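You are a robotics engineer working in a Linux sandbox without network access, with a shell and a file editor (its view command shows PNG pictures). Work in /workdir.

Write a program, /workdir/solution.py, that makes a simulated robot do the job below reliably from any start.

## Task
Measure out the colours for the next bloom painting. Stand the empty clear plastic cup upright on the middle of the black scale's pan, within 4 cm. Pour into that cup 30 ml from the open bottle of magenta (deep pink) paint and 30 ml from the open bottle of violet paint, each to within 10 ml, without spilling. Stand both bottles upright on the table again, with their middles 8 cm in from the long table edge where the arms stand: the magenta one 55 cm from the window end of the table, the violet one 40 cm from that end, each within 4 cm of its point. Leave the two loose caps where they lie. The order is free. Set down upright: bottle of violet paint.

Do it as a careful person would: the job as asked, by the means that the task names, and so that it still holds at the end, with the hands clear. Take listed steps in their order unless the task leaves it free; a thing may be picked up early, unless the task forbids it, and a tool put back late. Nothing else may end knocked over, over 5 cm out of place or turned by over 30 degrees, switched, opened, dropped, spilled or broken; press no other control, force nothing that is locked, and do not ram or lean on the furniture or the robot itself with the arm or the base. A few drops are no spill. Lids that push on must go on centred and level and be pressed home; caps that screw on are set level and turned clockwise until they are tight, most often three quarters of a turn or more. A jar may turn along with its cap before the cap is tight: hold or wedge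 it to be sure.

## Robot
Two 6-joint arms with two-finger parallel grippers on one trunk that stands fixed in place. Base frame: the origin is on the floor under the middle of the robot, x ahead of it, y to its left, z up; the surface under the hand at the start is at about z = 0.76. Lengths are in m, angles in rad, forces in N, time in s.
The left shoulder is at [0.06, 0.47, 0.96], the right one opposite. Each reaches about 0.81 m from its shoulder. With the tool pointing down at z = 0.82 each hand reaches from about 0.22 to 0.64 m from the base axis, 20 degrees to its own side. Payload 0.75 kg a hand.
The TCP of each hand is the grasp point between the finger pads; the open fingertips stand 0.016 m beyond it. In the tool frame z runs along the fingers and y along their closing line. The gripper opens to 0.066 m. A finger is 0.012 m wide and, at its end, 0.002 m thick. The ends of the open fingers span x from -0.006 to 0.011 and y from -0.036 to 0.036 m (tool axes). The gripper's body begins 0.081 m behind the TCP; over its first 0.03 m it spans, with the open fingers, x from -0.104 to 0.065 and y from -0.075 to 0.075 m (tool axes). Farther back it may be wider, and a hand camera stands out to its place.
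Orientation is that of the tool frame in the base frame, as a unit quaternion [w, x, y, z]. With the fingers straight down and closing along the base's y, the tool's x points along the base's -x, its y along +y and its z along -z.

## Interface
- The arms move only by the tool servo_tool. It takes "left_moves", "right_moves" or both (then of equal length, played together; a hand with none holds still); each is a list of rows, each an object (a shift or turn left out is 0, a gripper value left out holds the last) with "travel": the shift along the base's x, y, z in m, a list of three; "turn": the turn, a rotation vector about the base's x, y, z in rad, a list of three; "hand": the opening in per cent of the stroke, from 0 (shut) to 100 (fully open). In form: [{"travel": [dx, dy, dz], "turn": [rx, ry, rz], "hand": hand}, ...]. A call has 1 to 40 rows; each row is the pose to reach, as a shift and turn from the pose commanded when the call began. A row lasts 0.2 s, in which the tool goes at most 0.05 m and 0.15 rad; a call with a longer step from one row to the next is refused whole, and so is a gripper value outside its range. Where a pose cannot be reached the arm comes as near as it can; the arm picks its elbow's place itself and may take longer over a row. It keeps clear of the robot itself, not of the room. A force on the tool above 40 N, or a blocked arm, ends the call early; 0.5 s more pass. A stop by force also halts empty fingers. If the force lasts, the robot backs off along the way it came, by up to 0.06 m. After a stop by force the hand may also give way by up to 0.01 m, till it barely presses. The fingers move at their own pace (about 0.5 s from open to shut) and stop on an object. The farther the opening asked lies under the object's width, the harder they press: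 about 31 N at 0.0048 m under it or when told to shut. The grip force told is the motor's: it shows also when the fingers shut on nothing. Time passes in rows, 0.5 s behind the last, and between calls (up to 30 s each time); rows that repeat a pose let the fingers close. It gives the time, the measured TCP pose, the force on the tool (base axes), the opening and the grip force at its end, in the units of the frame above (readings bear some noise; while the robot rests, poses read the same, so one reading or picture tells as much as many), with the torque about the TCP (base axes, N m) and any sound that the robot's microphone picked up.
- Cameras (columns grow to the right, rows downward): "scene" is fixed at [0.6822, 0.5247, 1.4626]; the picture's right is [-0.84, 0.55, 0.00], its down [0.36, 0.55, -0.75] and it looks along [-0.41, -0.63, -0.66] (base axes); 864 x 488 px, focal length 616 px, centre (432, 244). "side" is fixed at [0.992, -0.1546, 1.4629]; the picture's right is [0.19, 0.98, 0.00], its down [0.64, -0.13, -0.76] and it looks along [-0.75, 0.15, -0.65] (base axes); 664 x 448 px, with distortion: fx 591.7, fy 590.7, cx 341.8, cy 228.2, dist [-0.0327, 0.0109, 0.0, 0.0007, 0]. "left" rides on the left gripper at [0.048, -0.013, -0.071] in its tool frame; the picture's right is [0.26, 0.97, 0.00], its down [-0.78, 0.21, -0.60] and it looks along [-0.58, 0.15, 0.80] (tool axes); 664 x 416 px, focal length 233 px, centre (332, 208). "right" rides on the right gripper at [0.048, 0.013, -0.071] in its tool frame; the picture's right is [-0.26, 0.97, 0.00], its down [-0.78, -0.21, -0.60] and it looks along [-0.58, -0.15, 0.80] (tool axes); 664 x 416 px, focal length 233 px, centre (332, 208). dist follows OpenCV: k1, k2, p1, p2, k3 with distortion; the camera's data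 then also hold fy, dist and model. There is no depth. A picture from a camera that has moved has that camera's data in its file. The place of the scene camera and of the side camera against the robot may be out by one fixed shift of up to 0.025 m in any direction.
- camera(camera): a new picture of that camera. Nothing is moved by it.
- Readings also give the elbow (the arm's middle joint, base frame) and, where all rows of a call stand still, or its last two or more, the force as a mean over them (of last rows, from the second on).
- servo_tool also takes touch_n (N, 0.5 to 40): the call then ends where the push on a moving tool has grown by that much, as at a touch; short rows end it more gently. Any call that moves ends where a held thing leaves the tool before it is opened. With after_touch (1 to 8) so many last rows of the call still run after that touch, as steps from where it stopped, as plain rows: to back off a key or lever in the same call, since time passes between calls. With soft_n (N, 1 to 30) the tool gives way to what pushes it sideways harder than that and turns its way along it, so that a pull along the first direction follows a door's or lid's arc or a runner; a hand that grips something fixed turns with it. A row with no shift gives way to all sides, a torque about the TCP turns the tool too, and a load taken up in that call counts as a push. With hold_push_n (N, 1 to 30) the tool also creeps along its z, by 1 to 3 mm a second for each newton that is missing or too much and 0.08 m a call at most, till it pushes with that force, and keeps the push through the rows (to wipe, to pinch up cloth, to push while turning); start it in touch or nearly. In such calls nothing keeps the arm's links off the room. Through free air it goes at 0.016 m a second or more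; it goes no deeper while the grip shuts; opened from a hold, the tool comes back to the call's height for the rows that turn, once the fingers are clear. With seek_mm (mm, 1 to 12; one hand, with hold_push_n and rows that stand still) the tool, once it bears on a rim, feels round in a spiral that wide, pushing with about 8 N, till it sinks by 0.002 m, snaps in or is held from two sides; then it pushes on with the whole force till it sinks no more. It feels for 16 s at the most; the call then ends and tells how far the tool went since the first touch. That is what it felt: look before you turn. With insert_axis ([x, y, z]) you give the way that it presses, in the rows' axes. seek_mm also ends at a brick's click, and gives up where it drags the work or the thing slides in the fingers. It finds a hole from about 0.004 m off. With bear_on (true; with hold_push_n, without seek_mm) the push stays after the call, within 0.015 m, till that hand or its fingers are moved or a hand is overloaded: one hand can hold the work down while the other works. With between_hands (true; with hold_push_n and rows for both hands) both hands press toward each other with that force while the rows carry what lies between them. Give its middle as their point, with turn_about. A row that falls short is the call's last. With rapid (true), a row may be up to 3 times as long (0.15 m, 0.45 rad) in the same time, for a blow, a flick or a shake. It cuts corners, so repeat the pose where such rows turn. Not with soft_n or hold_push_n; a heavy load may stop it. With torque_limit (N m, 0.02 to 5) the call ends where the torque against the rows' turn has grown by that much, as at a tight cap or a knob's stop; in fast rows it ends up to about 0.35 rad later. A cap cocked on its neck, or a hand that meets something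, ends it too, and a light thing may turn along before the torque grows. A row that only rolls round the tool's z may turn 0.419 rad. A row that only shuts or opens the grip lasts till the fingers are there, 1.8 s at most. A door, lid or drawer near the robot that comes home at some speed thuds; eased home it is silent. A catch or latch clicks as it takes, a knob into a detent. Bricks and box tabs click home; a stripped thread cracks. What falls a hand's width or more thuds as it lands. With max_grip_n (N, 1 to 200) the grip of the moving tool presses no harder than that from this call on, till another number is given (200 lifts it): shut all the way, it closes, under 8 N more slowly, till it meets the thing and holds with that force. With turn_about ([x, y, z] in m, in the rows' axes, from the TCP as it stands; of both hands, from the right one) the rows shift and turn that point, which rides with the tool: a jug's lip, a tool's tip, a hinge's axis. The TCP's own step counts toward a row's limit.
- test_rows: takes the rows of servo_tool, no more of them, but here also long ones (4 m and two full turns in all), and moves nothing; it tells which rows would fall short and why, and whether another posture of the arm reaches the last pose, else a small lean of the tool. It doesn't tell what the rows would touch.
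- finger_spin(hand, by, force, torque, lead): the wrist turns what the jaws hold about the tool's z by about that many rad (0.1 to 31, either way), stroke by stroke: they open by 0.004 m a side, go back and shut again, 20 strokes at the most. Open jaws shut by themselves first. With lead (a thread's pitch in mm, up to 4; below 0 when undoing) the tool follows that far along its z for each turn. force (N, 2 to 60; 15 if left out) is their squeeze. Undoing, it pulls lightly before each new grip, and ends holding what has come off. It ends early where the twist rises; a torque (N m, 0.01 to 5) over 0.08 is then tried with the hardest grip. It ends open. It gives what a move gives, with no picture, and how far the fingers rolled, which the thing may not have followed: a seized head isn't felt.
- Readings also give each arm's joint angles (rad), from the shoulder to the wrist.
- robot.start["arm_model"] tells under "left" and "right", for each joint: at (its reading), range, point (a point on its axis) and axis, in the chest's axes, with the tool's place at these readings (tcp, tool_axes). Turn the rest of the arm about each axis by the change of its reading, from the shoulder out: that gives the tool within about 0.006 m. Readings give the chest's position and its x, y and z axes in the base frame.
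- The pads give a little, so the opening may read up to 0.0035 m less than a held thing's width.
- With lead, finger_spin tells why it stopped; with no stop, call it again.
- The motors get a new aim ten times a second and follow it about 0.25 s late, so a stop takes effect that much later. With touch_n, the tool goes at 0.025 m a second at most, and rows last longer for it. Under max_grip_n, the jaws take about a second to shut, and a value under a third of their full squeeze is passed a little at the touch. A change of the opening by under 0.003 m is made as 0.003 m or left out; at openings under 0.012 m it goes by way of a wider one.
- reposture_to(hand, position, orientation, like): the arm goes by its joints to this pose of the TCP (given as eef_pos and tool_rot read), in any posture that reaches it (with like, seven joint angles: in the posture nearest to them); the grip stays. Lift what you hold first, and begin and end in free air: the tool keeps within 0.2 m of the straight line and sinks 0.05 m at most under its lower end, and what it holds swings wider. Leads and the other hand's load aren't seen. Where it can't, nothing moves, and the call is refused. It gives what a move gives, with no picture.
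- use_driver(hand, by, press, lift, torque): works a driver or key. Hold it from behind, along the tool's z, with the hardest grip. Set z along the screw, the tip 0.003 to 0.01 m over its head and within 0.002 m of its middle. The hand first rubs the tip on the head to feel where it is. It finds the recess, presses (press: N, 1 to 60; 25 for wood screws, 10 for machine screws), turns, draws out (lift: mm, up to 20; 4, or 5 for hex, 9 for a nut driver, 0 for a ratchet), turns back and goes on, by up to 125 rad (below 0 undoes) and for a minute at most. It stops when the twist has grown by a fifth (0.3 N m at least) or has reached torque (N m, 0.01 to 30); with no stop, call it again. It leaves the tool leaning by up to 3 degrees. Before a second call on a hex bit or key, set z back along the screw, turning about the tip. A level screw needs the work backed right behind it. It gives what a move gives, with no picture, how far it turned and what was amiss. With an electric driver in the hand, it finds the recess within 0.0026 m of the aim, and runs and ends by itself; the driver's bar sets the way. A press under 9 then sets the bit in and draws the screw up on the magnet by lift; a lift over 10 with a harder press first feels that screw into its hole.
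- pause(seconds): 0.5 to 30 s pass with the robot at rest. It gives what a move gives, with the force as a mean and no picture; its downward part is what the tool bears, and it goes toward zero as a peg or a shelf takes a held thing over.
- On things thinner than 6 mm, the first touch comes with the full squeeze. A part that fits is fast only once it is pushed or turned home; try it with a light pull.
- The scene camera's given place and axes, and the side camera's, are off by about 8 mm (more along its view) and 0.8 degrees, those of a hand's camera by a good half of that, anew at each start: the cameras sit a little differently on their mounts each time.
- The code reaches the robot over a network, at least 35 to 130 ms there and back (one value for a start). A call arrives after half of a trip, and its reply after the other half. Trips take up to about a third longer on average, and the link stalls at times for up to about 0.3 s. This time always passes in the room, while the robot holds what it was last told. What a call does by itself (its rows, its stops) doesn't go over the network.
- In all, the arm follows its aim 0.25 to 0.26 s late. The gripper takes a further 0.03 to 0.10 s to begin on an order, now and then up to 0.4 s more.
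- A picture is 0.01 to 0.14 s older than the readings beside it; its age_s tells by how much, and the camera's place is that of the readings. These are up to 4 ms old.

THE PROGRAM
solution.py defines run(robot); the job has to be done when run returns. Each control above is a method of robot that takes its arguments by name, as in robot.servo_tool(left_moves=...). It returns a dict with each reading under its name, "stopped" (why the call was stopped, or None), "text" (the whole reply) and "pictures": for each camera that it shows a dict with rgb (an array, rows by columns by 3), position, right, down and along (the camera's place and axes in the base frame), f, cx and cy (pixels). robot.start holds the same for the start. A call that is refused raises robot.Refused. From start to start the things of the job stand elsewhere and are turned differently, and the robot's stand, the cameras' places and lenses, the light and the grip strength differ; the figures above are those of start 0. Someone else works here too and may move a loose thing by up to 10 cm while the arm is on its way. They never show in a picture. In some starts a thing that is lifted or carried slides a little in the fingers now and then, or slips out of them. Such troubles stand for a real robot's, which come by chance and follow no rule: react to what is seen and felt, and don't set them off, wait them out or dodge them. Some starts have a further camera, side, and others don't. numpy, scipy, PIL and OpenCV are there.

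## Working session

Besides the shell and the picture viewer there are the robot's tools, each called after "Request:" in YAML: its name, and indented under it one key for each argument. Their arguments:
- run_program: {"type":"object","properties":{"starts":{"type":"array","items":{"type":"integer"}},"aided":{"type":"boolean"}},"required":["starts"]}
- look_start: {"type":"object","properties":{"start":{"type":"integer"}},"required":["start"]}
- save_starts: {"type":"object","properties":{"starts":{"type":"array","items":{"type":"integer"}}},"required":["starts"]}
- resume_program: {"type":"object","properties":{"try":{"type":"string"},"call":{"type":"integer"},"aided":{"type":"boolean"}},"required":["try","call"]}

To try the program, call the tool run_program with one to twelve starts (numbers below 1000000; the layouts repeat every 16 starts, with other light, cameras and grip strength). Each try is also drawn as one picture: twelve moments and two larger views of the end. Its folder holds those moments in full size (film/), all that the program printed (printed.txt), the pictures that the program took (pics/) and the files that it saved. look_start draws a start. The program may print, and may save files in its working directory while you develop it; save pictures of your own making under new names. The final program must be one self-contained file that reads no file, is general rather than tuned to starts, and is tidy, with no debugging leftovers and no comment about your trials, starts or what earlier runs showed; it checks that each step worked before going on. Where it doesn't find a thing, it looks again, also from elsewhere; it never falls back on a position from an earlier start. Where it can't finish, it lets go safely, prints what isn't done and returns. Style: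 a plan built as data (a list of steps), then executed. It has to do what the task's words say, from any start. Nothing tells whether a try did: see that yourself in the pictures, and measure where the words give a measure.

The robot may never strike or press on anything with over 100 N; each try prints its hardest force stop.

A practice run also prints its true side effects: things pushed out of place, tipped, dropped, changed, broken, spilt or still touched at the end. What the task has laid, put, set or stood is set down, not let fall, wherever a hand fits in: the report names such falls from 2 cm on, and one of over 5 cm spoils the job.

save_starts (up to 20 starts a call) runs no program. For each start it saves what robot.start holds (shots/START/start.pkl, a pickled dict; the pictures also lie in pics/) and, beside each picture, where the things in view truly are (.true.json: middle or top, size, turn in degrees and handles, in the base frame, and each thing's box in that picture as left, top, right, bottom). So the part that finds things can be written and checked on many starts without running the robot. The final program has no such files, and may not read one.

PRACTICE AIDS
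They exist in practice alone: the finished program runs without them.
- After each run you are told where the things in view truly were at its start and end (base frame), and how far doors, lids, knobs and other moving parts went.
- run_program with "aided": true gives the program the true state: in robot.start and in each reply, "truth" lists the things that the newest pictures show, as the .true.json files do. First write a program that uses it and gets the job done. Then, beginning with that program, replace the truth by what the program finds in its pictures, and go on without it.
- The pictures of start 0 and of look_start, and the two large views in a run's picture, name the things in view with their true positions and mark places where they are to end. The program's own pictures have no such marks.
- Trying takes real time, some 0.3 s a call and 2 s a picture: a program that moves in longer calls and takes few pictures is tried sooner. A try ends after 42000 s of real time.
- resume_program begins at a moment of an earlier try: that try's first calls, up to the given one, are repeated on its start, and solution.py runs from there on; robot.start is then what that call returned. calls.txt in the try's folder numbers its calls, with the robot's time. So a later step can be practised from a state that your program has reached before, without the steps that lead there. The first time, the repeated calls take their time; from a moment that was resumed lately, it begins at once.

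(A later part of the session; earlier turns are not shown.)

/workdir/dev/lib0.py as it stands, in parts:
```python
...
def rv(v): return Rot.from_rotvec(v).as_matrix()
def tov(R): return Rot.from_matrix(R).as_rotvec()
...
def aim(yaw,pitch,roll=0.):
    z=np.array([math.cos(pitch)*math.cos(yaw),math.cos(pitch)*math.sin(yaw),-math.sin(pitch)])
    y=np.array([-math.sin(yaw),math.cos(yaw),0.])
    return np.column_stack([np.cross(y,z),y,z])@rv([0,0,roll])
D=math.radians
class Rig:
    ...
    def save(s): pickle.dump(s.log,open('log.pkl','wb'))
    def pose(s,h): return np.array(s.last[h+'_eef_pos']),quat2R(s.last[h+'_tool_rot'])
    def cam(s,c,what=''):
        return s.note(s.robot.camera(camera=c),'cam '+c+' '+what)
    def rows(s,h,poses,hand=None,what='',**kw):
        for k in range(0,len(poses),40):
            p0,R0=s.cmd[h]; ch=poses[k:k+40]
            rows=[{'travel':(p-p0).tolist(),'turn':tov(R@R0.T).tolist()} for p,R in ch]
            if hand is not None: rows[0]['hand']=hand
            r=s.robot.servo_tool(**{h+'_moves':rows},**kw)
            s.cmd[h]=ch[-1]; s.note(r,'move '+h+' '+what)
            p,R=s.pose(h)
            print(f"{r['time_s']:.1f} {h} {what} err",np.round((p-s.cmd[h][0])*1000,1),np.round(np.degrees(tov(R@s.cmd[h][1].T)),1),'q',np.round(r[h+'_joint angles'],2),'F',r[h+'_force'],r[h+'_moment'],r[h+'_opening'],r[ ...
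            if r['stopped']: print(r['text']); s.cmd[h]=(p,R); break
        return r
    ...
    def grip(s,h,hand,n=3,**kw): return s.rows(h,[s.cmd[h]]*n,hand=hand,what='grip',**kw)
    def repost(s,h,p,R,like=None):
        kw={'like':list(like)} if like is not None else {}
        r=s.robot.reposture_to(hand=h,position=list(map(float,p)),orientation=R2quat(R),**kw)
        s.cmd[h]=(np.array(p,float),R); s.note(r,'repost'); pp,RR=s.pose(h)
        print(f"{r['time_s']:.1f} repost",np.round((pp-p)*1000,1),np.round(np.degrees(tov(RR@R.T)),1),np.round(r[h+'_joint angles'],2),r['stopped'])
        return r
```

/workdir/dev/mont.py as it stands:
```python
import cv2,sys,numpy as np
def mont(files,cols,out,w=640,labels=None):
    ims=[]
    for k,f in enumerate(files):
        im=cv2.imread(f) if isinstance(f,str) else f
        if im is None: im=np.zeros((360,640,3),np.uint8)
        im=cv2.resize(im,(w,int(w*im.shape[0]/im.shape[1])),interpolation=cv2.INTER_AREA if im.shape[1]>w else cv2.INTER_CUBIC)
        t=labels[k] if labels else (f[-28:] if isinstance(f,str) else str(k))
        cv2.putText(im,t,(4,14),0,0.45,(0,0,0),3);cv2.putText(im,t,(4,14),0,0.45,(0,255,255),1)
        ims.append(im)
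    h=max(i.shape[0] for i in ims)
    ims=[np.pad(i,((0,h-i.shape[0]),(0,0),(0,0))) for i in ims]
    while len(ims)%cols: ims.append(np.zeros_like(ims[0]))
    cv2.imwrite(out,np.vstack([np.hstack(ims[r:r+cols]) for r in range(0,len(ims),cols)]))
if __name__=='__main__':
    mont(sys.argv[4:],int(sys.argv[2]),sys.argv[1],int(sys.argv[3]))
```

```bash
cd /workdir; ls runs/002_start0 runs/002_start0/pics | head -30; cut -c1-600 runs/002_start0/printed.txt | head -60; head -5 runs/002_start0/calls.txt | cut -c1-300; python3 dev/mont.py dev/m1.png 3 664 $(ls runs/002_start0/pics/*left.png | head -12)
```

```text
runs/002_start0:
calls.txt
film
film.png
log.pkl
pics
printed.txt
solution.py

runs/002_start0/pics:
000_left.json
000_left.png
000_right.json
000_right.png
000_scene.json
000_scene.png
000_side.json
000_side.png
001_scene.json
001_scene.png
003_left.json
003_left.png
005_left.json
005_left.png
008_left.json
008_left.png
010_left.json
010_left.png
011_scene.json
011_scene.png
[{'name': 'mixing cup', 'centre': [0.525, 0.169, 0.796], 'size': [0.073, 0.071, 0.071], 'yaw': 78.0, 'tilt': 0, 'foot_top_z': [0.76, 0.831]}, {'name': 'paint scale pan', 'top': [0.37, 0.07, 0.778], 'size': [0.146, 0.14], 'yaw': -90.0}, {'name': 'bottle of magenta paint', 'centre': [0.292, 0.25, 0.834], 'size': [0.052, 0.052, 0.148], 'yaw': -90.0, 'tilt': 0, 'foot_top_z': [0.76, 0.908]}, {'name': 'front of the table', 'top': [0.39, -0.17, 0.76], 'size': [0.4, 0.2], 'yaw': -90.0}, {'name': 'bottle of violet paint', 'centre': [0.381, -0.213, 0.834], 'size': [0.052, 0.052, 0.148], 'yaw': -14.0, 't
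{'stopped': None, 'text': 'taken', 'taken': ''}
3.2 left above0.2 err [-3.1  1.4 -0.4] [-0.1  0.   0.1] q [0.43 0.56 0.   0.92 0.13 1.6  0.44] F [-25.3, 11.2, -10.0] [-0.01, -0.32, 0.09] 0.0459 0.0 None []
4.8 left above0.12 err [-0.1  4.   5.5] [-0.6 -0.3  0.4] q [0.44 0.58 0.   1.12 0.14 1.37 0.42] F [5.2, -2.2, 6.4] [0.24, 0.22, 0.0] 0.0459 0.1 None []
6.3 left above0.06 err [-0.3  3.7  6.2] [-0.6 -0.3  0.4] q [0.46 0.65 0.   1.21 0.14 1.22 0.42] F [5.4, -2.7, 5.8] [0.24, 0.18, -0.06] 0.0459 0.2 None []
time_s: 6.3
left_eef_pos: [0.5247, 0.2131, 0.8806]
left_tool_rot: [0.003, -0.003, 0.997, -0.075]
left_force: [5.4, -2.7, 5.8]
left_moment: [0.24, 0.18, -0.06]
left_opening: 0.0459
left_grip_force: 0.2
left_joint angles: [0.456, 0.648, 0.0, 1.211, 0.141, 1.215, 0.415]
left_elbow: [0.265, 0.3691, 1.1631]
right_eef_pos: [0.2601, -0.1289, 1.1034]
right_tool_rot: [-0.003, -0.001, 1.0, -0.005]
right_force: [-0.1, -1.5, -0.7]
right_moment: [0.13, -0.05, 0.02]
right_opening: 0.066
right_grip_force: 0.2
right_joint angles: [1.04, 0.147, 0.0, 1.239, 0.0, 1.766, 1.038]
right_elbow: [0.1119, -0.381, 1.248]
left joints allow a turn about the tool's z of: [3.491, -2.618]
chest position: [0.0, -0.0002, 0.96]
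chest axes: [[1.0, 0.0, 0.0], [0.0, 1.0, 0.0], [0.0, 0.0, 1.0]]
8.2 left down err [-0.2  3.9  5.2] [-0.7 -0.3  0.4] q [0.47 0.74 0.   1.25 0.15 1.08 0.41] F [2.4, -1.0, 4.8] [0.2, 0.23, -0.08] 0.0459 0.0 None []
12.9 left grip err [-1.5  3.   2.4] [-0.6 -0.3  0.3] q [0.47 0.74 0.   1.26 0.15 1.07 0.41] F [-3.3, 2.2, 4.2] [-0.12, -0.12, 0.02] 0.0034 10.0 None []
{'name': 'mixing cup', 'centre': [0.522, 0.171, 0.796], 'size': [0.073, 0.071, 0.071], 'yaw': 73.0, 'tilt': 1, 'foot_top_z': [0.76, 0.832]}
14.4 left lift err [ -8.    6.  -23.9] [0.5 2.4 0.4] q [0.47 0.72 0.   1.22 0.14 1.19 0.43] F [-2.4, 2.0, -10.0] [-0.21, -0.24, 0.05] 0.0034 10.4 None []
{'name': 'mixing cup', 'centre': [0.514, 0.175, 0.819], 'size': [0.073, 0.071, 0.071], 'yaw': 73.0, 'tilt': 2, 'foot_top_z': [0.782, 0.856]}
17.1 left over err [ -2.9   5.5 -15.2] [1.  1.2 0.4] q [0.82 0.54 0.   1.51 0.12 1.02 0.77] F [15.4, -15.8, -3.6] [0.17, 0.28, -0.06] 0.0034 10.2 None []
{'name': 'mixing cup', 'centre': [0.376, 0.069, 0.827], 'size': [0.073, 0.071, 0.071], 'yaw': 73.0, 'tilt': 2, 'foot_top_z': [0.79, 0.864]}
18.1 left lower err [ -2.6   5.3 -11. ] [0.8 0.8 0.4] q [0.82 0.54 0.   1.52 0.12 1.   0.77] F [13.1, -13.7, -2.4] [0.17, 0.23, 0.0] 0.0034 10.6 None []
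{'name': 'mixing cup', 'centre': [0.376, 0.069, 0.826], 'size': [0.073, 0.071, 0.071], 'yaw': 73.0, 'tilt': 1, 'foot_top_z': [0.789, 0.862]}
19.2 left lower err [-2.6  5.2 -8.8] [0.5 0.7 0.5] q [0.82 0.54 0.   1.52 0.12 1.   0.77] F [12.6, -11.4, -0.9] [0.23, 0.22, -0.01] 0.0034 10.2 None []
{'name': 'mixing cup', 'centre': [0.376, 0.069, 0.825], 'size': [0.073, 0.071, 0.071], 'yaw': 74.0, 'tilt': 1, 'foot_top_z': [0.788, 0.861]}
20.1 left lower err [-2.   4.4 -6.4] [0.3 0.4 0.5] q [0.82 0.54 0.   1.52 0.12 0.99 0.77] F [9.7, -9.4, 0.4] [0.24, 0.23, -0.04] 0.0034 10.5 None []
{'name': 'mixing cup', 'centre': [0.377, 0.068, 0.824], 'size': [0.073, 0.071, 0.071], 'yaw': 74.0, 'tilt': 1, 'foot_top_z': [0.788, 0.861]}
21.1 left lower err [-1.6  4.3 -3.7] [0.2 0.3 0.6] q [0.82 0.54 0.   1.53 0.12 0.98 0.77] F [8.4, -8.8, 1.4] [0.26, 0.24, -0.05] 0.0034 10.6 None []
{'name': 'mixing cup', 'centre': [0.378, 0.068, 0.824], 'size': [0.073, 0.071, 0.071], 'yaw': 74.0, 'tilt': 1, 'foot_top_z': [0.788, 0.86]}
23.5 left grip err [-1.6  4.2 -3.8] [0.1 0.1 0.4] q [0.82 0.54 0.   1.53 0.12 0.98 0.77] F [4.7, -4.3, 1.4] [0.28, 0.17, -0.08] 0.0333 0.0 None []
{'name': 'mixing cup', 'centre': [0.378, 0.068, 0.814], 'size': [0.073, 0.071, 0.071], 'yaw': 74.0, 'tilt': 0, 'foot_top_z': [0.778, 0.849]}
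25.6 left up err [ -4.3   2.6 -18.9] [1.5 1.5 0.1] q [0.8  0.39 0.   1.4  0.1  1.29 0.78] F [-1.0, 0.8, -9.7] [-0.3, -0.15, 0.02] 0.0333 0.1 None []
{'name': 'mixing cup', 'centre': [0.378, 0.068, 0.814], 'size': [0.073, 0.071, 0.071], 'yaw': 74.0, 'tilt': 0, 'foot_top_z': [0.778, 0.849]}
[{'name': 'mixing cup', 'centre': [0.378, 0.068, 0.814], 'size': [0.073, 0.071, 0.071], 'yaw': 74.0, 'tilt': 0, 'foot_top_z': [0.778, 0.849]}, {'name': 'paint scale pan', 'top': [0.37, 0.07, 0.778], 'size': [0.146, 0.14], 'yaw': -90.0}, {'name': 'bottle of magenta paint', 'centre': [0.292, 0.25, 0.834], 'size': [0.052, 0.052, 0.148], 'yaw': -90.0, 'tilt': 0, 'foot_top_z': [0.76, 0.908]}, {'name': 'front of the table', 'top': [0.39, -0.17, 0.76], 'size': [0.4, 0.2], 'yaw': -90.0}, {'name': 'bottle of violet paint', 'centre': [0.381, -0.213, 0.834], 'size': [0.052, 0.052, 0.148], 'yaw': -14.0, '
1 0.1 s camera
2 3.2 s servo_tool
3 3.3 s camera
4 4.8 s servo_tool
5 4.9 s camera
```

View /workdir/dev/m1.png

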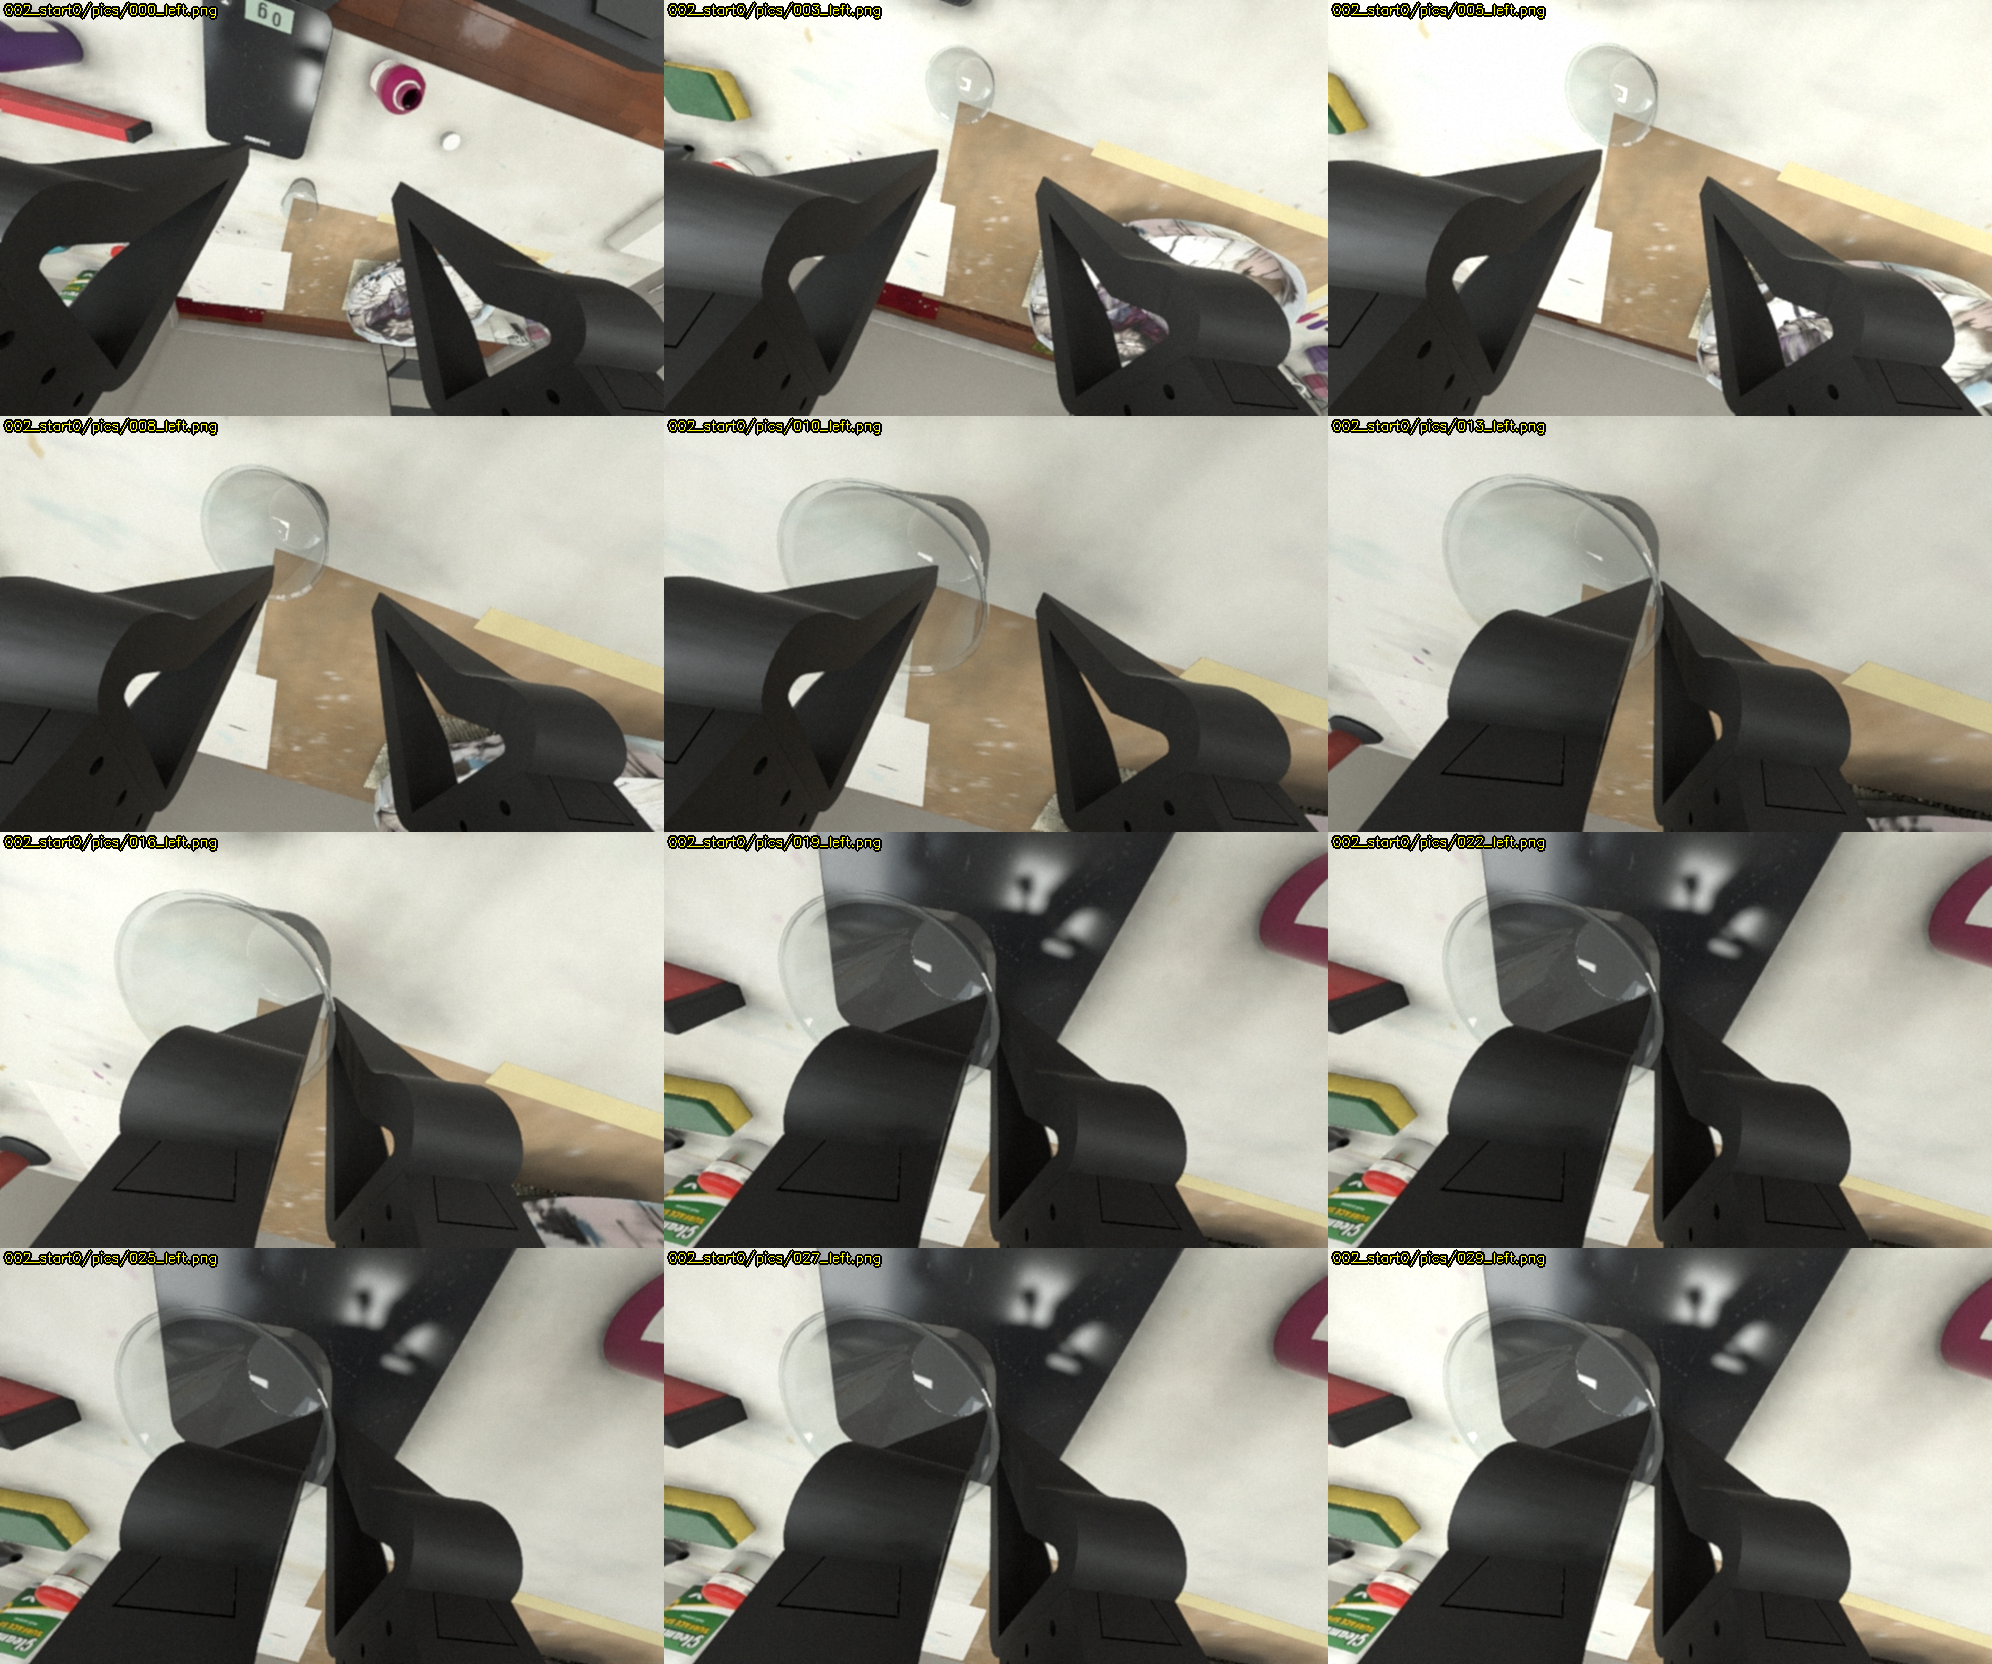

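```bash
cd /workdir; cat > dev/kin.py <<'E'
L1,L2,L3,A0=math.hypot(.3,.06),.3,.2,math.atan2(.3,.06)
LINK=np.array([[0,0,1.],[0,1,0],[-1,0,0]])
SG={'left':-1,'right':1}
def Rx(a): return rv([a,0,0])
def Ry(a): return rv([0,a,0])
def Rz(a): return rv([0,0,a])
def sh(h): return np.array([.06,-.47*SG[h],.96])
def fk(h,q):
    s=SG[h]; H=Rz(s*q[0]); F=H@Ry(q[1]+q[2]-math.pi/2)
    W=sh(h)+L1*(H@Ry(q[1]-A0))[:,0]+L2*F[:,0]
    T=F@Rx(s*q[3])@Ry(q[4])@Rx(s*q[5])@LINK
    return W+L3*T[:,2],T
def ik(h,p,R,near):
    s=SG[h]; d=p-L3*R[:,2]-sh(h); hd=math.atan2(d[1],d[0]); r=math.hypot(d[0],d[1]); L=np.linalg.norm(d)
    a=math.atan2(d[2],r)+math.acos(np.clip((L1*L1+L*L-L2*L2)/(2*L1*L),-1,1))
    b=math.atan2(d[2]-L1*math.sin(a),r-L1*math.cos(a))
    M=(Rz(hd)@Ry(-b)).T@R@LINK.T
    best=None
    for f in(1,-1):
        w=f*math.acos(np.clip(M[0,0],-1,1)); r_=math.atan2(f*M[1,0],-f*M[2,0]); t=math.atan2(f*M[0,1],f*M[0,2])
        q=np.array([s*hd,A0-a,math.pi/2-b-(A0-a),s*r_,w,s*t])
        if best is None or abs(q-near).sum()<abs(best-near).sum(): best=q
    return best
def q6(e,h): return np.delete(np.array(e[h+'_joint angles']),2)
E
cat > dev/an1.py <<'E'
exec(open('dev/lib0.py').read());exec(open('dev/kin.py').read())
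import sys
np.set_printoptions(suppress=True,linewidth=200)
L=pickle.load(open(sys.argv[1]+'/log.pkl','rb')); h=sys.argv[2]
prev=None
for e in L:
    if 'left_eef_pos' not in e or (h not in e['what'] and prev is not None): continue
    q=q6(e,h); p,R=fk(h,q); qc=ik(h,*e['cmd'][h],q)
    print(f"{e['time_s']:5.1f}",e['what'][-12:].rjust(12),'fkerr',np.round((p-e[h+'_eef_pos'])*1e3,1),'q',q.round(2),'dq',((q-prev)*1000).round() if prev is not None else '','q-qc',((q-qc)*1000).round())
    prev=q
E
python3 dev/an1.py runs/002_start0 left
```

```text
  0.0        start fkerr [-0.2 -0.2  0. ] q [0.88 0.15 1.24 0.   1.76 0.87] dq  q-qc [ 1. -0.  0.  0. -0. -1.]
  3.2 eft above0.2 fkerr [ 0.2  0.1 -1.3] q [0.43 0.56 0.92 0.13 1.6  0.44] dq [-449.  407. -321.  129. -155. -434.] q-qc [ -1. -15.  31.   2. -14.   0.]
  4.8 ft above0.12 fkerr [ 0.3 -0.1 -0.8] q [0.44 0.58 1.12 0.14 1.37 0.42] dq [  11.   26.  200.    7. -237.  -16.] q-qc [-10. -16.  14.   8.  -6.  -4.]
  6.3 ft above0.06 fkerr [ 0.1 -0.4 -0.7] q [0.46 0.65 1.21 0.14 1.22 0.42] dq [  16.   63.   89.    5. -152.   -9.] q-qc [ -8. -19.  16.   8.  -4.  -7.]
  8.2 ve left down fkerr [-0.1  0.1 -0.3] q [0.47 0.74 1.25 0.15 1.08 0.41] dq [  13.   92.   44.    9. -136.   -7.] q-qc [ -9. -20.  22.  10.  -9.  -9.]
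 12.9 ve left grip fkerr [ 0.1  0.5 -0.5] q [0.47 0.74 1.26 0.15 1.07 0.41] dq [ 2.  2.  7.  0. -9.  0.] q-qc [ -7. -18.  29.  10. -18.  -9.]
 14.4 ve left lift fkerr [ 0.5 -0.  -0.5] q [0.47 0.72 1.22 0.14 1.19 0.43] dq [  0. -23. -44.  -5. 117.  20.] q-qc [ -7.  27.  35.  12. -18.  -7.]
 17.1 ve left over fkerr [ 0.  -0.8 -0.6] q [0.82 0.54 1.51 0.12 1.02 0.77] dq [ 348. -178.  292.  -28. -169.  340.] q-qc [ -4.  23.  17.   6. -13.  -3.]
 18.1 e left lower fkerr [ 0.3 -0.5  0.1] q [0.82 0.54 1.52 0.12 1.   0.77] dq [  0.  -2.   8.  -2. -14.   0.] q-qc [ -4.  12.  18.   3. -11.  -1.]
 19.2 e left lower fkerr [-0.1  0.1 -0.7] q [0.82 0.54 1.52 0.12 1.   0.77] dq [ 0.  0.  6.  0. -7.  0.] q-qc [ -4.   8.  21.   3. -10.   0.]
 20.1 e left lower fkerr [ 0.4 -0.1 -0.2] q [0.82 0.54 1.52 0.12 0.99 0.77] dq [ 0.  0.  1.  0. -9.  0.] q-qc [ -4.   3.  19.   2. -12.   1.]
 21.1 e left lower fkerr [ 0.1  0.1 -0.9] q [0.82 0.54 1.53 0.12 0.98 0.77] dq [ 0.  0.  4.  0. -7.  0.] q-qc [ -4.  -2.  20.   2. -11.   2.]
 23.5 ve left grip fkerr [ 0.  -0.9 -0.7] q [0.82 0.54 1.53 0.12 0.98 0.77] dq [ 1.  0.  0.  2. -4.  0.] q-qc [ -3.  -2.  20.   4. -15.   2.]
 25.6 move left up fkerr [ 0.6 -0.2 -0.4] q [0.8  0.39 1.4  0.1  1.29 0.78] dq [ -21. -146. -129.  -12.  309.    9.] q-qc [  1.  23.  28.   4. -14.   1.]
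```

```bash
cd /workdir; cat > dev/arm0.py <<'E'
FRIC=np.array([.007,.020,.008,.004,.005,.006])
class Rig2(Rig):
    def __init__(s,robot):
        super().__init__(robot)
        s.qc={h:q6(s.last,h) for h in SG}; s.sag={h:np.array([0,.003,.02,0,-.01,0]) for h in SG}; s.dir={h:np.zeros(6) for h in SG}
        s.cmd={h:fk(h,s.qc[h]) for h in SG}
    def q(s,h): return q6(s.last,h)
    def follow(s,h,qs,**kw):
        prev=s.q(h); out=[]; d=s.dir[h]
        for q in qs:
            dq=q-prev; d=np.clip(d+dq/0.002,-1,1); prev=q
            out.append(q-s.sag[h]+FRIC*d)
        # subdivide
        full=[]; a=s.qc[h]
        for b in out:
            pa,Ra=fk(h,a); pb,Rb=fk(h,b); n=int(max(np.linalg.norm(pb-pa)/.045,np.linalg.norm(tov(Rb@Ra.T))/.14))+1
            full+=[a+(b-a)*(k+1)/n for k in range(n)]; a=b
        r=s.rows(h,[fk(h,q) for q in full],**kw)
        s.qc[h]=full[-1]; s.dir[h]=d
        pm,Rm=s.pose(h); pd,Rd=fk(h,qs[-1])
        err=s.q(h)-qs[-1]
        s.log[-1].update(qdes=qs[-1],qcmd=full[-1],dir=d.copy(),side=h)
        print('    vs goal',np.round((pm-pd)*1e3,1),np.round(np.degrees(tov(Rm@Rd.T)),1),np.round(err*1e3))
        if abs(err).max()<0.06: s.sag[h]=s.sag[h]+np.where(abs(d)>0.99,0.7*err,0)
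        return r
    def line(s,h,p,R=None,v=0.03,w=0.1,**kw):
        q=s.q(h); p0,R0=fk(h,q); R=R0 if R is None else R; p=np.array(p,float)
        d=tov(R@R0.T); n=max(2,int(math.ceil(1.5*max(np.linalg.norm(p-p0)/v,np.linalg.norm(d)/w))))
        u=np.arange(1,n+1)/n; u=3*u*u-2*u**3; qs=[]
        for a in u: q=ik(h,p0+(p-p0)*a,rv(d*a)@R0,q); qs.append(q)
        return s.follow(h,qs,**kw)
    def poses(s,h,ps,**kw):
        q=s.q(h); qs=[]
        for p,R in ps: q=ik(h,p,R,q); qs.append(q)
        return s.follow(h,qs,**kw)
    def jmove(s,h,q1,w=0.1,**kw):
        q0=s.q(h); n=max(2,int(1.5*abs(q1-q0).max()/w)); u=np.arange(1,n+1)/n; u=3*u*u-2*u**3
        return s.follow(h,[q0+(q1-q0)*a for a in u],**kw)
E
cat > dev/e2.py <<'E'
def run(robot):
    g=Rig2(robot)
    try: body(g)
    finally: g.save()
def T(g,n): t=g.truth[n]; print('      TRUE',n,t['centre'],t['tilt'],t['foot_top_z'],{k:v for k,v in t.items() if k not in('name','centre','tilt','foot_top_z','size','yaw')}); return np.array(t['centre'])
def body(g):
    cup=np.array(g.truth['mixing cup']['centre']); pan=np.array(g.truth['paint scale pan']['top'])
    R=aim(0,D(90)); R=rv([-D(8),0,0])@R
    rim=np.array([cup[0],cup[1]+0.032,0.815])
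    g.line('left',rim-R[:,2]*0.1,R,hand=70,what='above')
    g.line('left',rim,R,v=0.015,what='down')
    g.grip('left',0,n=2,max_grip_n=10)
    g.line('left',rim+[0,0,0.05],R,what='lift')
    p=rim+[pan[0]-cup[0],pan[1]-cup[1],0.05]
    g.line('left',p,R,what='over')
    g.line('left',p-[0,0,0.032],R,v=0.01,what='lower');g.cam('scene');T(g,'mixing cup')
    g.grip('left',50,max_grip_n=200)
    g.line('left',p+[0,0.01,0.1],R,what='up')
    # observer pose
    Ro=aim(D(-100),D(80)); g.line('left',[0.27,0.17,0.96],Ro,what='observe',hand=100); g.cam('left')
    # violet
    V='bottle of violet paint'; b=np.array(g.truth[V]['centre']); yaw=math.atan2(b[1]+.47,b[0]-.06)+D(20); phi=D(25)
    R=aim(yaw,phi); G=np.array([b[0],b[1],0.76+0.07])+R[:,2]*0.004
    pre=G-R[:,2]*0.07
    q=ik('right',pre+[0,0,0.12],R,np.array([.6,0,2,0,-.5,0])); print(q)
    g.jmove('right',q,what='turn'); g.cam('right'); g.cam('scene')
    g.line('right',pre,R,what='pre'); g.cam('right'); g.cam('scene')
    g.line('right',G,R,v=0.012,what='in'); g.cam('right'); T(g,V)
    g.grip('right',0,n=2); g.cam('right'); T(g,V)
    g.line('right',G+[0,0,0.06],R,what='lift'); g.cam('right'); g.cam('scene'); T(g,V)
E
cat dev/lib0.py dev/kin.py dev/arm0.py dev/e2.py > solution.py
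```

```text
(no output)
```

Request:
run_program:
  starts: [0]
  aided: true

```text
start 0: the program crashed; ended at 37 s after 18 calls; force stops 0; side effects: none; picture: runs/003_start0/film.png
truly, at the start (base frame, m): mixing cup middle [0.525, 0.169, 0.796], turned 78.0 degrees; paint scale pan top [0.37, 0.07, 0.778], turned -90.0 degrees; bottle of magenta paint middle [0.292, 0.25, 0.834], turned -90.0 degrees; front of the table top [0.39, -0.17, 0.76], turned -90.0 degrees; bottle of violet paint middle [0.381, -0.213, 0.834], turned -14.0 degrees; paint scale middle [0.352, 0.07, 0.769], turned -90.0 degrees; paint scale tare button middle [0.266, 0.015, 0.779], slid to -0.0 (shut 0.0, open 0.002); lid middle [0.35, 0.4, 0.769], turned -90.0 degrees; lid middle [0.35, -0.35, 0.769], turned -90.0 degrees; spirit level middle [0.477, -0.31, 0.786], turned -90.0 degrees
truly, at the end (base frame, m): mixing cup middle [0.37, 0.071, 0.814], turned 60.0 degrees; paint scale pan top [0.37, 0.07, 0.778], turned -90.0 degrees; bottle of magenta paint middle [0.292, 0.25, 0.834], turned -90.0 degrees; front of the table top [0.39, -0.17, 0.76], turned -90.0 degrees; bottle of violet paint middle [0.381, -0.213, 0.834], turned -14.0 degrees; spirit level middle [0.477, -0.31, 0.786], turned -90.0 degrees; lid middle [0.35, -0.35, 0.769], turned -90.0 degrees; paint scale middle [0.352, 0.07, 0.769], turned -90.0 degrees; paint scale tare button middle [0.266, 0.015, 0.779], slid to -0.0 (shut 0.0, open 0.002); sponge middle [0.66, -0.21, 0.776]; flat brush middle [0.64, -0.38, 0.768], turned -90.0 degrees; lid middle [0.35, 0.4, 0.769], turned -90.0 degrees; dial middle [0.78, -0.18, 0.808], turned to 0.0 degrees (shut 0.0, open 355.0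); timer middle [0.78, -0.18, 0.777], turned -90.0 degrees; medium pump middle [0.701, -0.56, 0.939], slid to -0.0 (shut 0.0, open 0.013); blower switch middle [0.82, -0.369, 0.814], slid to 0.0 (shut 0.0, open 0.014)
truly, parts that move: paint scale tare button slides from 0 (shut) to 2 (open) mm: -0 at the start, -0 to -0 on the way, -0 at the end; paint tray turns from 0 (shut) to 360 (open) degrees: 0 at the start, 0 to 0 on the way, 0 at the end; medium pump slides from 0 (shut) to 13 (open) mm: -0 at the start, -0 to -0 on the way, -0 at the end; dial turns from 0 (shut) to 355 (open) degrees: 0 at the start, 0 to 0 on the way, 0 at the end; blower switch slides from 0 (shut) to 14 (open) mm: 0 at the start, 0 to 0 on the way, 0 at the end
.   8.  15.]
16.1 left lower err [-1.4  1.4  5.9] [-0.5 -0.5  0. ] q [0.83 0.53 0.   1.59 0.12 0.92 0.75] F [3.0, -4.5, 5.6] [0.28, 0.19, -0.07] 0.0037 10.4 None []
    vs goal [1.4 2.4 1.5] [-0.3 -0.   0. ] [ -6.  -5.   6.   6.  -3. -11.]
      TRUE mixing cup [0.369, 0.072, 0.817] 0 [0.781, 0.853] {}
18.1 left grip err [-1.5  1.1  5.8] [-0.6 -0.5  0. ] q [0.82 0.53 0.   1.59 0.13 0.92 0.75] F [-5.0, 3.7, -1.1] [-0.16, -0.31, 0.03] 0.0326 0.1 None []
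20.1 left up err [ -3.6   2.  -18.1] [ 1.3  1.7 -0.1] q [0.81 0.35 0.   1.41 0.1  1.28 0.8 ] F [-1.1, 0.6, -9.9] [-0.28, -0.12, 0.03] 0.0326 0.1 None []
    vs goal [1.3 1.  1.3] [0.1 0.1 0.4] [-4.  3. -9. -1.  9.  6.]
26.1 left observe err [ 0.8  1.6 -4.5] [1.  2.1 0.6] q [ 0.89  0.    0.    1.9   0.17  1.14 -0.93] F [11.8, -14.2, 1.2] [0.08, 0.16, 0.04] 0.0656 0.1 None []
    vs goal [-1.9 -3.1  6.7] [-0.5  0.9 -0.5] [ -1.   1. -24.  19.  28. -14.]
[ 0.25518159 -0.25852936  2.57233973 -1.36835343 -0.69893724  0.92060807]
31.7 right turn err [121.9   6.3  56.6] [ -2.4   3.5 -32.6] q [ 0.48 -0.14  0.    2.14 -0.65  0.07  0.64] F [12.9, 8.8, 0.4] [-0.32, 0.26, -0.19] 0.066 0.1 None []
    vs goal [126.3   4.3  67.6] [ -3.1   1.3 -32.8] [ 230.  121. -429.  722.  767. -282.]
36.3 right pre err [119.7   5.4  71.4] [ -2.7   1.9 -32.4] q [ 0.48  0.12  0.    2.32 -3.05  0.37  3.06] F [3.0, 2.2, 7.6] [-0.14, 0.41, -0.02] 0.066 0.1 None []
    vs goal [123.2   3.9  67.1] [ -3.2   2.2 -32.5] [  228.  -138.  -335. -2190.  1348.  2866.]
Traceback (most recent call last):
  File "solution.py", line 120, in run
    try: body(g)
         ~~~~^^^
  File "solution.py", line 145, in body
    g.line('right',G,R,v=0.012,what='in'); g.cam('right'); T(g,V)
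    ~~~~~~^^^^^^^^^^^^^^^^^^^^^^^^^^^^^^^
  File "solution.py", line 110, in line
    return s.follow(h,qs,**kw)
           ~~~~~~~~^^^^^^^^^^^
  File "solution.py", line 97, in follow
    r=s.rows(h,[fk(h,q) for q in full],**kw)
  File "solution.py", line 38, in rows
    r=s.robot.servo_tool(**{h+'_moves':rows},**kw)
Refused: row 1 steps farther than a row can; nothing moved
```

```bash
cd /workdir; python3 - <<'E'
import pickle
L=pickle.load(open('runs/003_start0/log.pkl','rb'))
for e in L:
    if 'right' in e['what'] and 'move' in e['what']:
        print(e['what'],[ (k,v) for k,v in e.items() if not k.startswith(('left','right','chest','cmd','truth','text','q','dir'))]); print('\n'.join(l for l in e['text'].split('\n') if not l.startswith(('left_','chest'))))
E
grep -v TRUE runs/003_start0/printed.txt | cut -c1-200 | head -12; python3 dev/mont.py dev/m1.png 3 664 $(ls runs/003_start0/pics/*.png | tail -6)
```

```text
move right turn [('stopped', None), ('time_s', 31.7), ('what', 'move right turn'), ('pictures', {}), ('side', 'right')]
time_s: 31.7
right_eef_pos: [0.4762, -0.2598, 1.0455]
right_tool_rot: [0.504, -0.198, 0.834, 0.105]
right_force: [12.9, 8.8, 0.4]
right_moment: [-0.32, 0.26, -0.19]
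right_opening: 0.066
right_grip_force: 0.1
right_joint angles: [0.485, -0.138, 0.0, 2.143, -0.646, 0.068, 0.639]
right_elbow: [0.0759, -0.4619, 1.2649]
right hand out of reach, approached as far as the arm can: row 24 (row 24: the arm can't take that pose from this posture; short by 0.006 m and 0.035 rad)
right joints allow a turn about the tool's z of: [2.793, -3.84]
move right pre [('stopped', None), ('time_s', 36.3), ('what', 'move right pre'), ('pictures', {}), ('side', 'right')]
time_s: 36.3
right_eef_pos: [0.4731, -0.2602, 0.925]
right_tool_rot: [0.498, -0.199, 0.837, 0.109]
right_force: [3.0, 2.2, 7.6]
right_moment: [-0.14, 0.41, -0.02]
right_opening: 0.066
right_grip_force: 0.1
right_joint angles: [0.483, 0.12, 0.0, 2.321, -3.053, 0.37, 3.056]
right_elbow: [0.1442, -0.4259, 1.2509]
right joints allow a turn about the tool's z of: [0.0, -6.109]
3.7 left above err [-5.4  3.  -0.1] [0.1 0.5 0.1] q [0.44 0.62 0.   1.14 0.14 1.32 0.42] F [-21.2, 10.0, -2.0] [0.24, 0.25, -0.03] 0.0459 0.0 None []
    vs goal [ 0.8  3.2 -0.5] [-0.3  0.2  0.2] [-10.   1.   2.   9.  -0.  -7.]
6.3 left down err [-0.7  3.6  5. ] [-0.8 -0.3  0.7] q [0.48 0.76 0.   1.24 0.15 1.08 0.41] F [3.1, -1.7, 5.6] [0.23, 0.26, -0.07] 0.0459 0.1 None []
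    vs goal [-3.5 -2.9  0. ] [-0.5  0.1 -0.2] [ 5. -4. 11. 12. -9. -7.]
10.4 left grip err [-1.8  3.5  2.7] [-0.8 -0.3  0.3] q [0.48 0.76 0.   1.25 0.15 1.07 0.4 ] F [-3.3, 1.8, 5.4] [0.0, -0.02, 0.0] 0.0034 10.7 None []
11.6 left lift err [ -8.1   3.4 -23.7] [ 0.5  2.3 -0.2] q [0.47 0.7  0.   1.18 0.13 1.21 0.43] F [-3.1, 1.4, -8.5] [-0.2, -0.23, 0.02] 0.0037 10.7 None []
    vs goal [ 1.2  4.4 -1.9] [0.4 0.  0.2] [-5.  4.  0. -7.  1. -2.]
14.3 left over err [ -1.6   4.6 -13.6] [1.3 1.1 0.5] q [0.84 0.48 0.   1.54 0.1  1.01 0.79] F [14.4, -14.9, -3.7] [0.15, 0.28, -0.02] 0.0037 11.0 None []
    vs goal [-0.8 -3.3  3.7] [ 0.3 -0.6 -0.1] [ 11.   1. -14. -15.   8.  15.]
16.1 left lower err [-1.4  1.4  5.9] [-0.5 -0.5  0. ] q [0.83 0.53 0.   1.59 0.12 0.92 0.75] F [3.0, -4.5, 5.6] [0.28, 0.19, -0.07] 0.0037 10.4 None []
    vs goal [1.4 2.4 1.5] [-0.3 -0.   0. ] [ -6.  -5.   6.   6.  -3. -11.]
18.1 left grip err [-1.5  1.1  5.8] [-0.6 -0.5  0. ] q [0.82 0.53 0.   1.59 0.13 0.92 0.75] F [-5.0, 3.7, -1.1] [-0.16, -0.31, 0.03] 0.0326 0.1 None []
```

View /workdir/dev/m1.png

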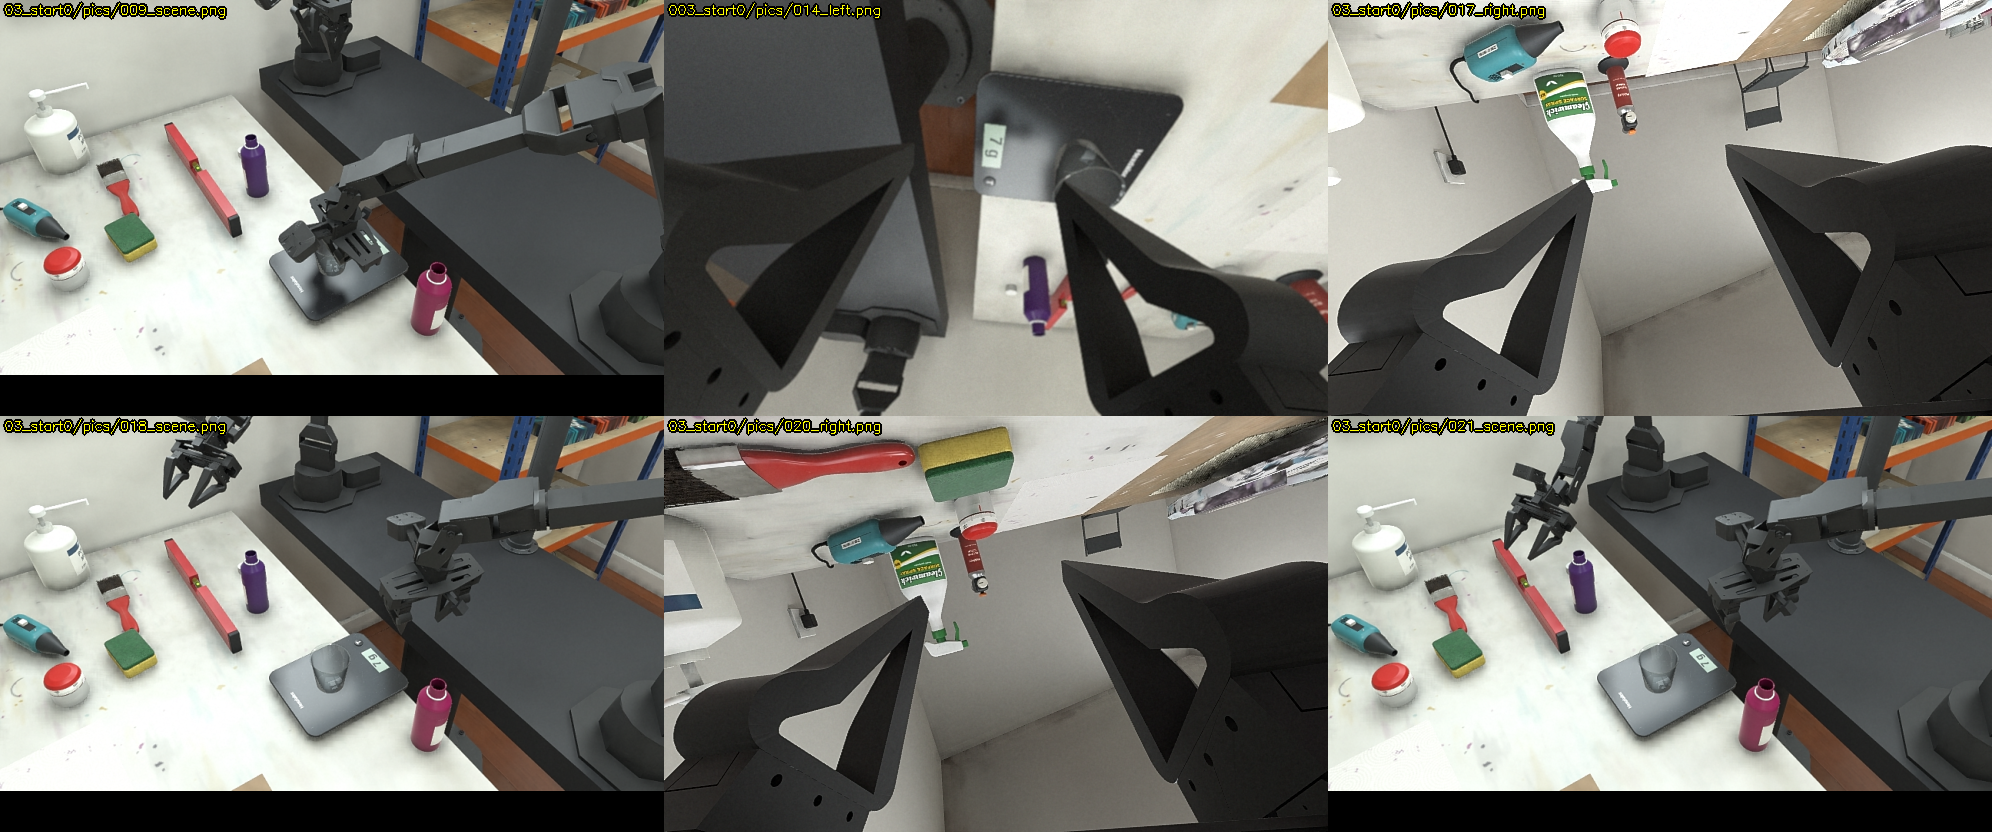

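```bash
cd /workdir; python3 - <<'E'
s=open('dev/arm0.py').read()
s+='''    def repo(s,h,q):
        p,R=fk(h,q); r=s.repost(h,p,R,like=np.insert(q,2,0).tolist()); s.qc[h]=np.array(q); s.dir[h]=np.zeros(6); print('   q-qc',np.round((s.q(h)-q)*1e3)); return r
'''
open('dev/arm0.py','w').write(s)
s=open('dev/lib0.py').read()
s=s.replace("            if r['stopped']:","            if 'out of reach' in r['text']: print([l for l in r['text'].split('\\n') if 'reach' in l])\n            if r['stopped']:")
open('dev/lib0.py','w').write(s)
s=open('dev/e2.py').read()
s=s.replace("+D(20); phi=D(25)","+D(10); phi=D(22)").replace("pre=G-R[:,2]*0.07","pre=G-R[:,2]*0.06").replace("g.jmove('right',q,what='turn')","g.repo('right',q)")
s=s.replace("Ro=aim(D(-100),D(80)); g.line('left',[0.27,0.17,0.96],Ro,what='observe',hand=100); g.cam('left')","Ro=aim(D(-90),D(75)); g.line('left',[0.24,0.215,0.96],Ro,what='observe',hand=100); g.cam('left')")
s+='''    g.line('right',G+[0,0,0.06],R,what='hold')
'''
open('dev/e2.py','w').write(s)
E
cat dev/lib0.py dev/kin.py dev/arm0.py dev/e2.py > solution.py
```

```text
(no output)
```

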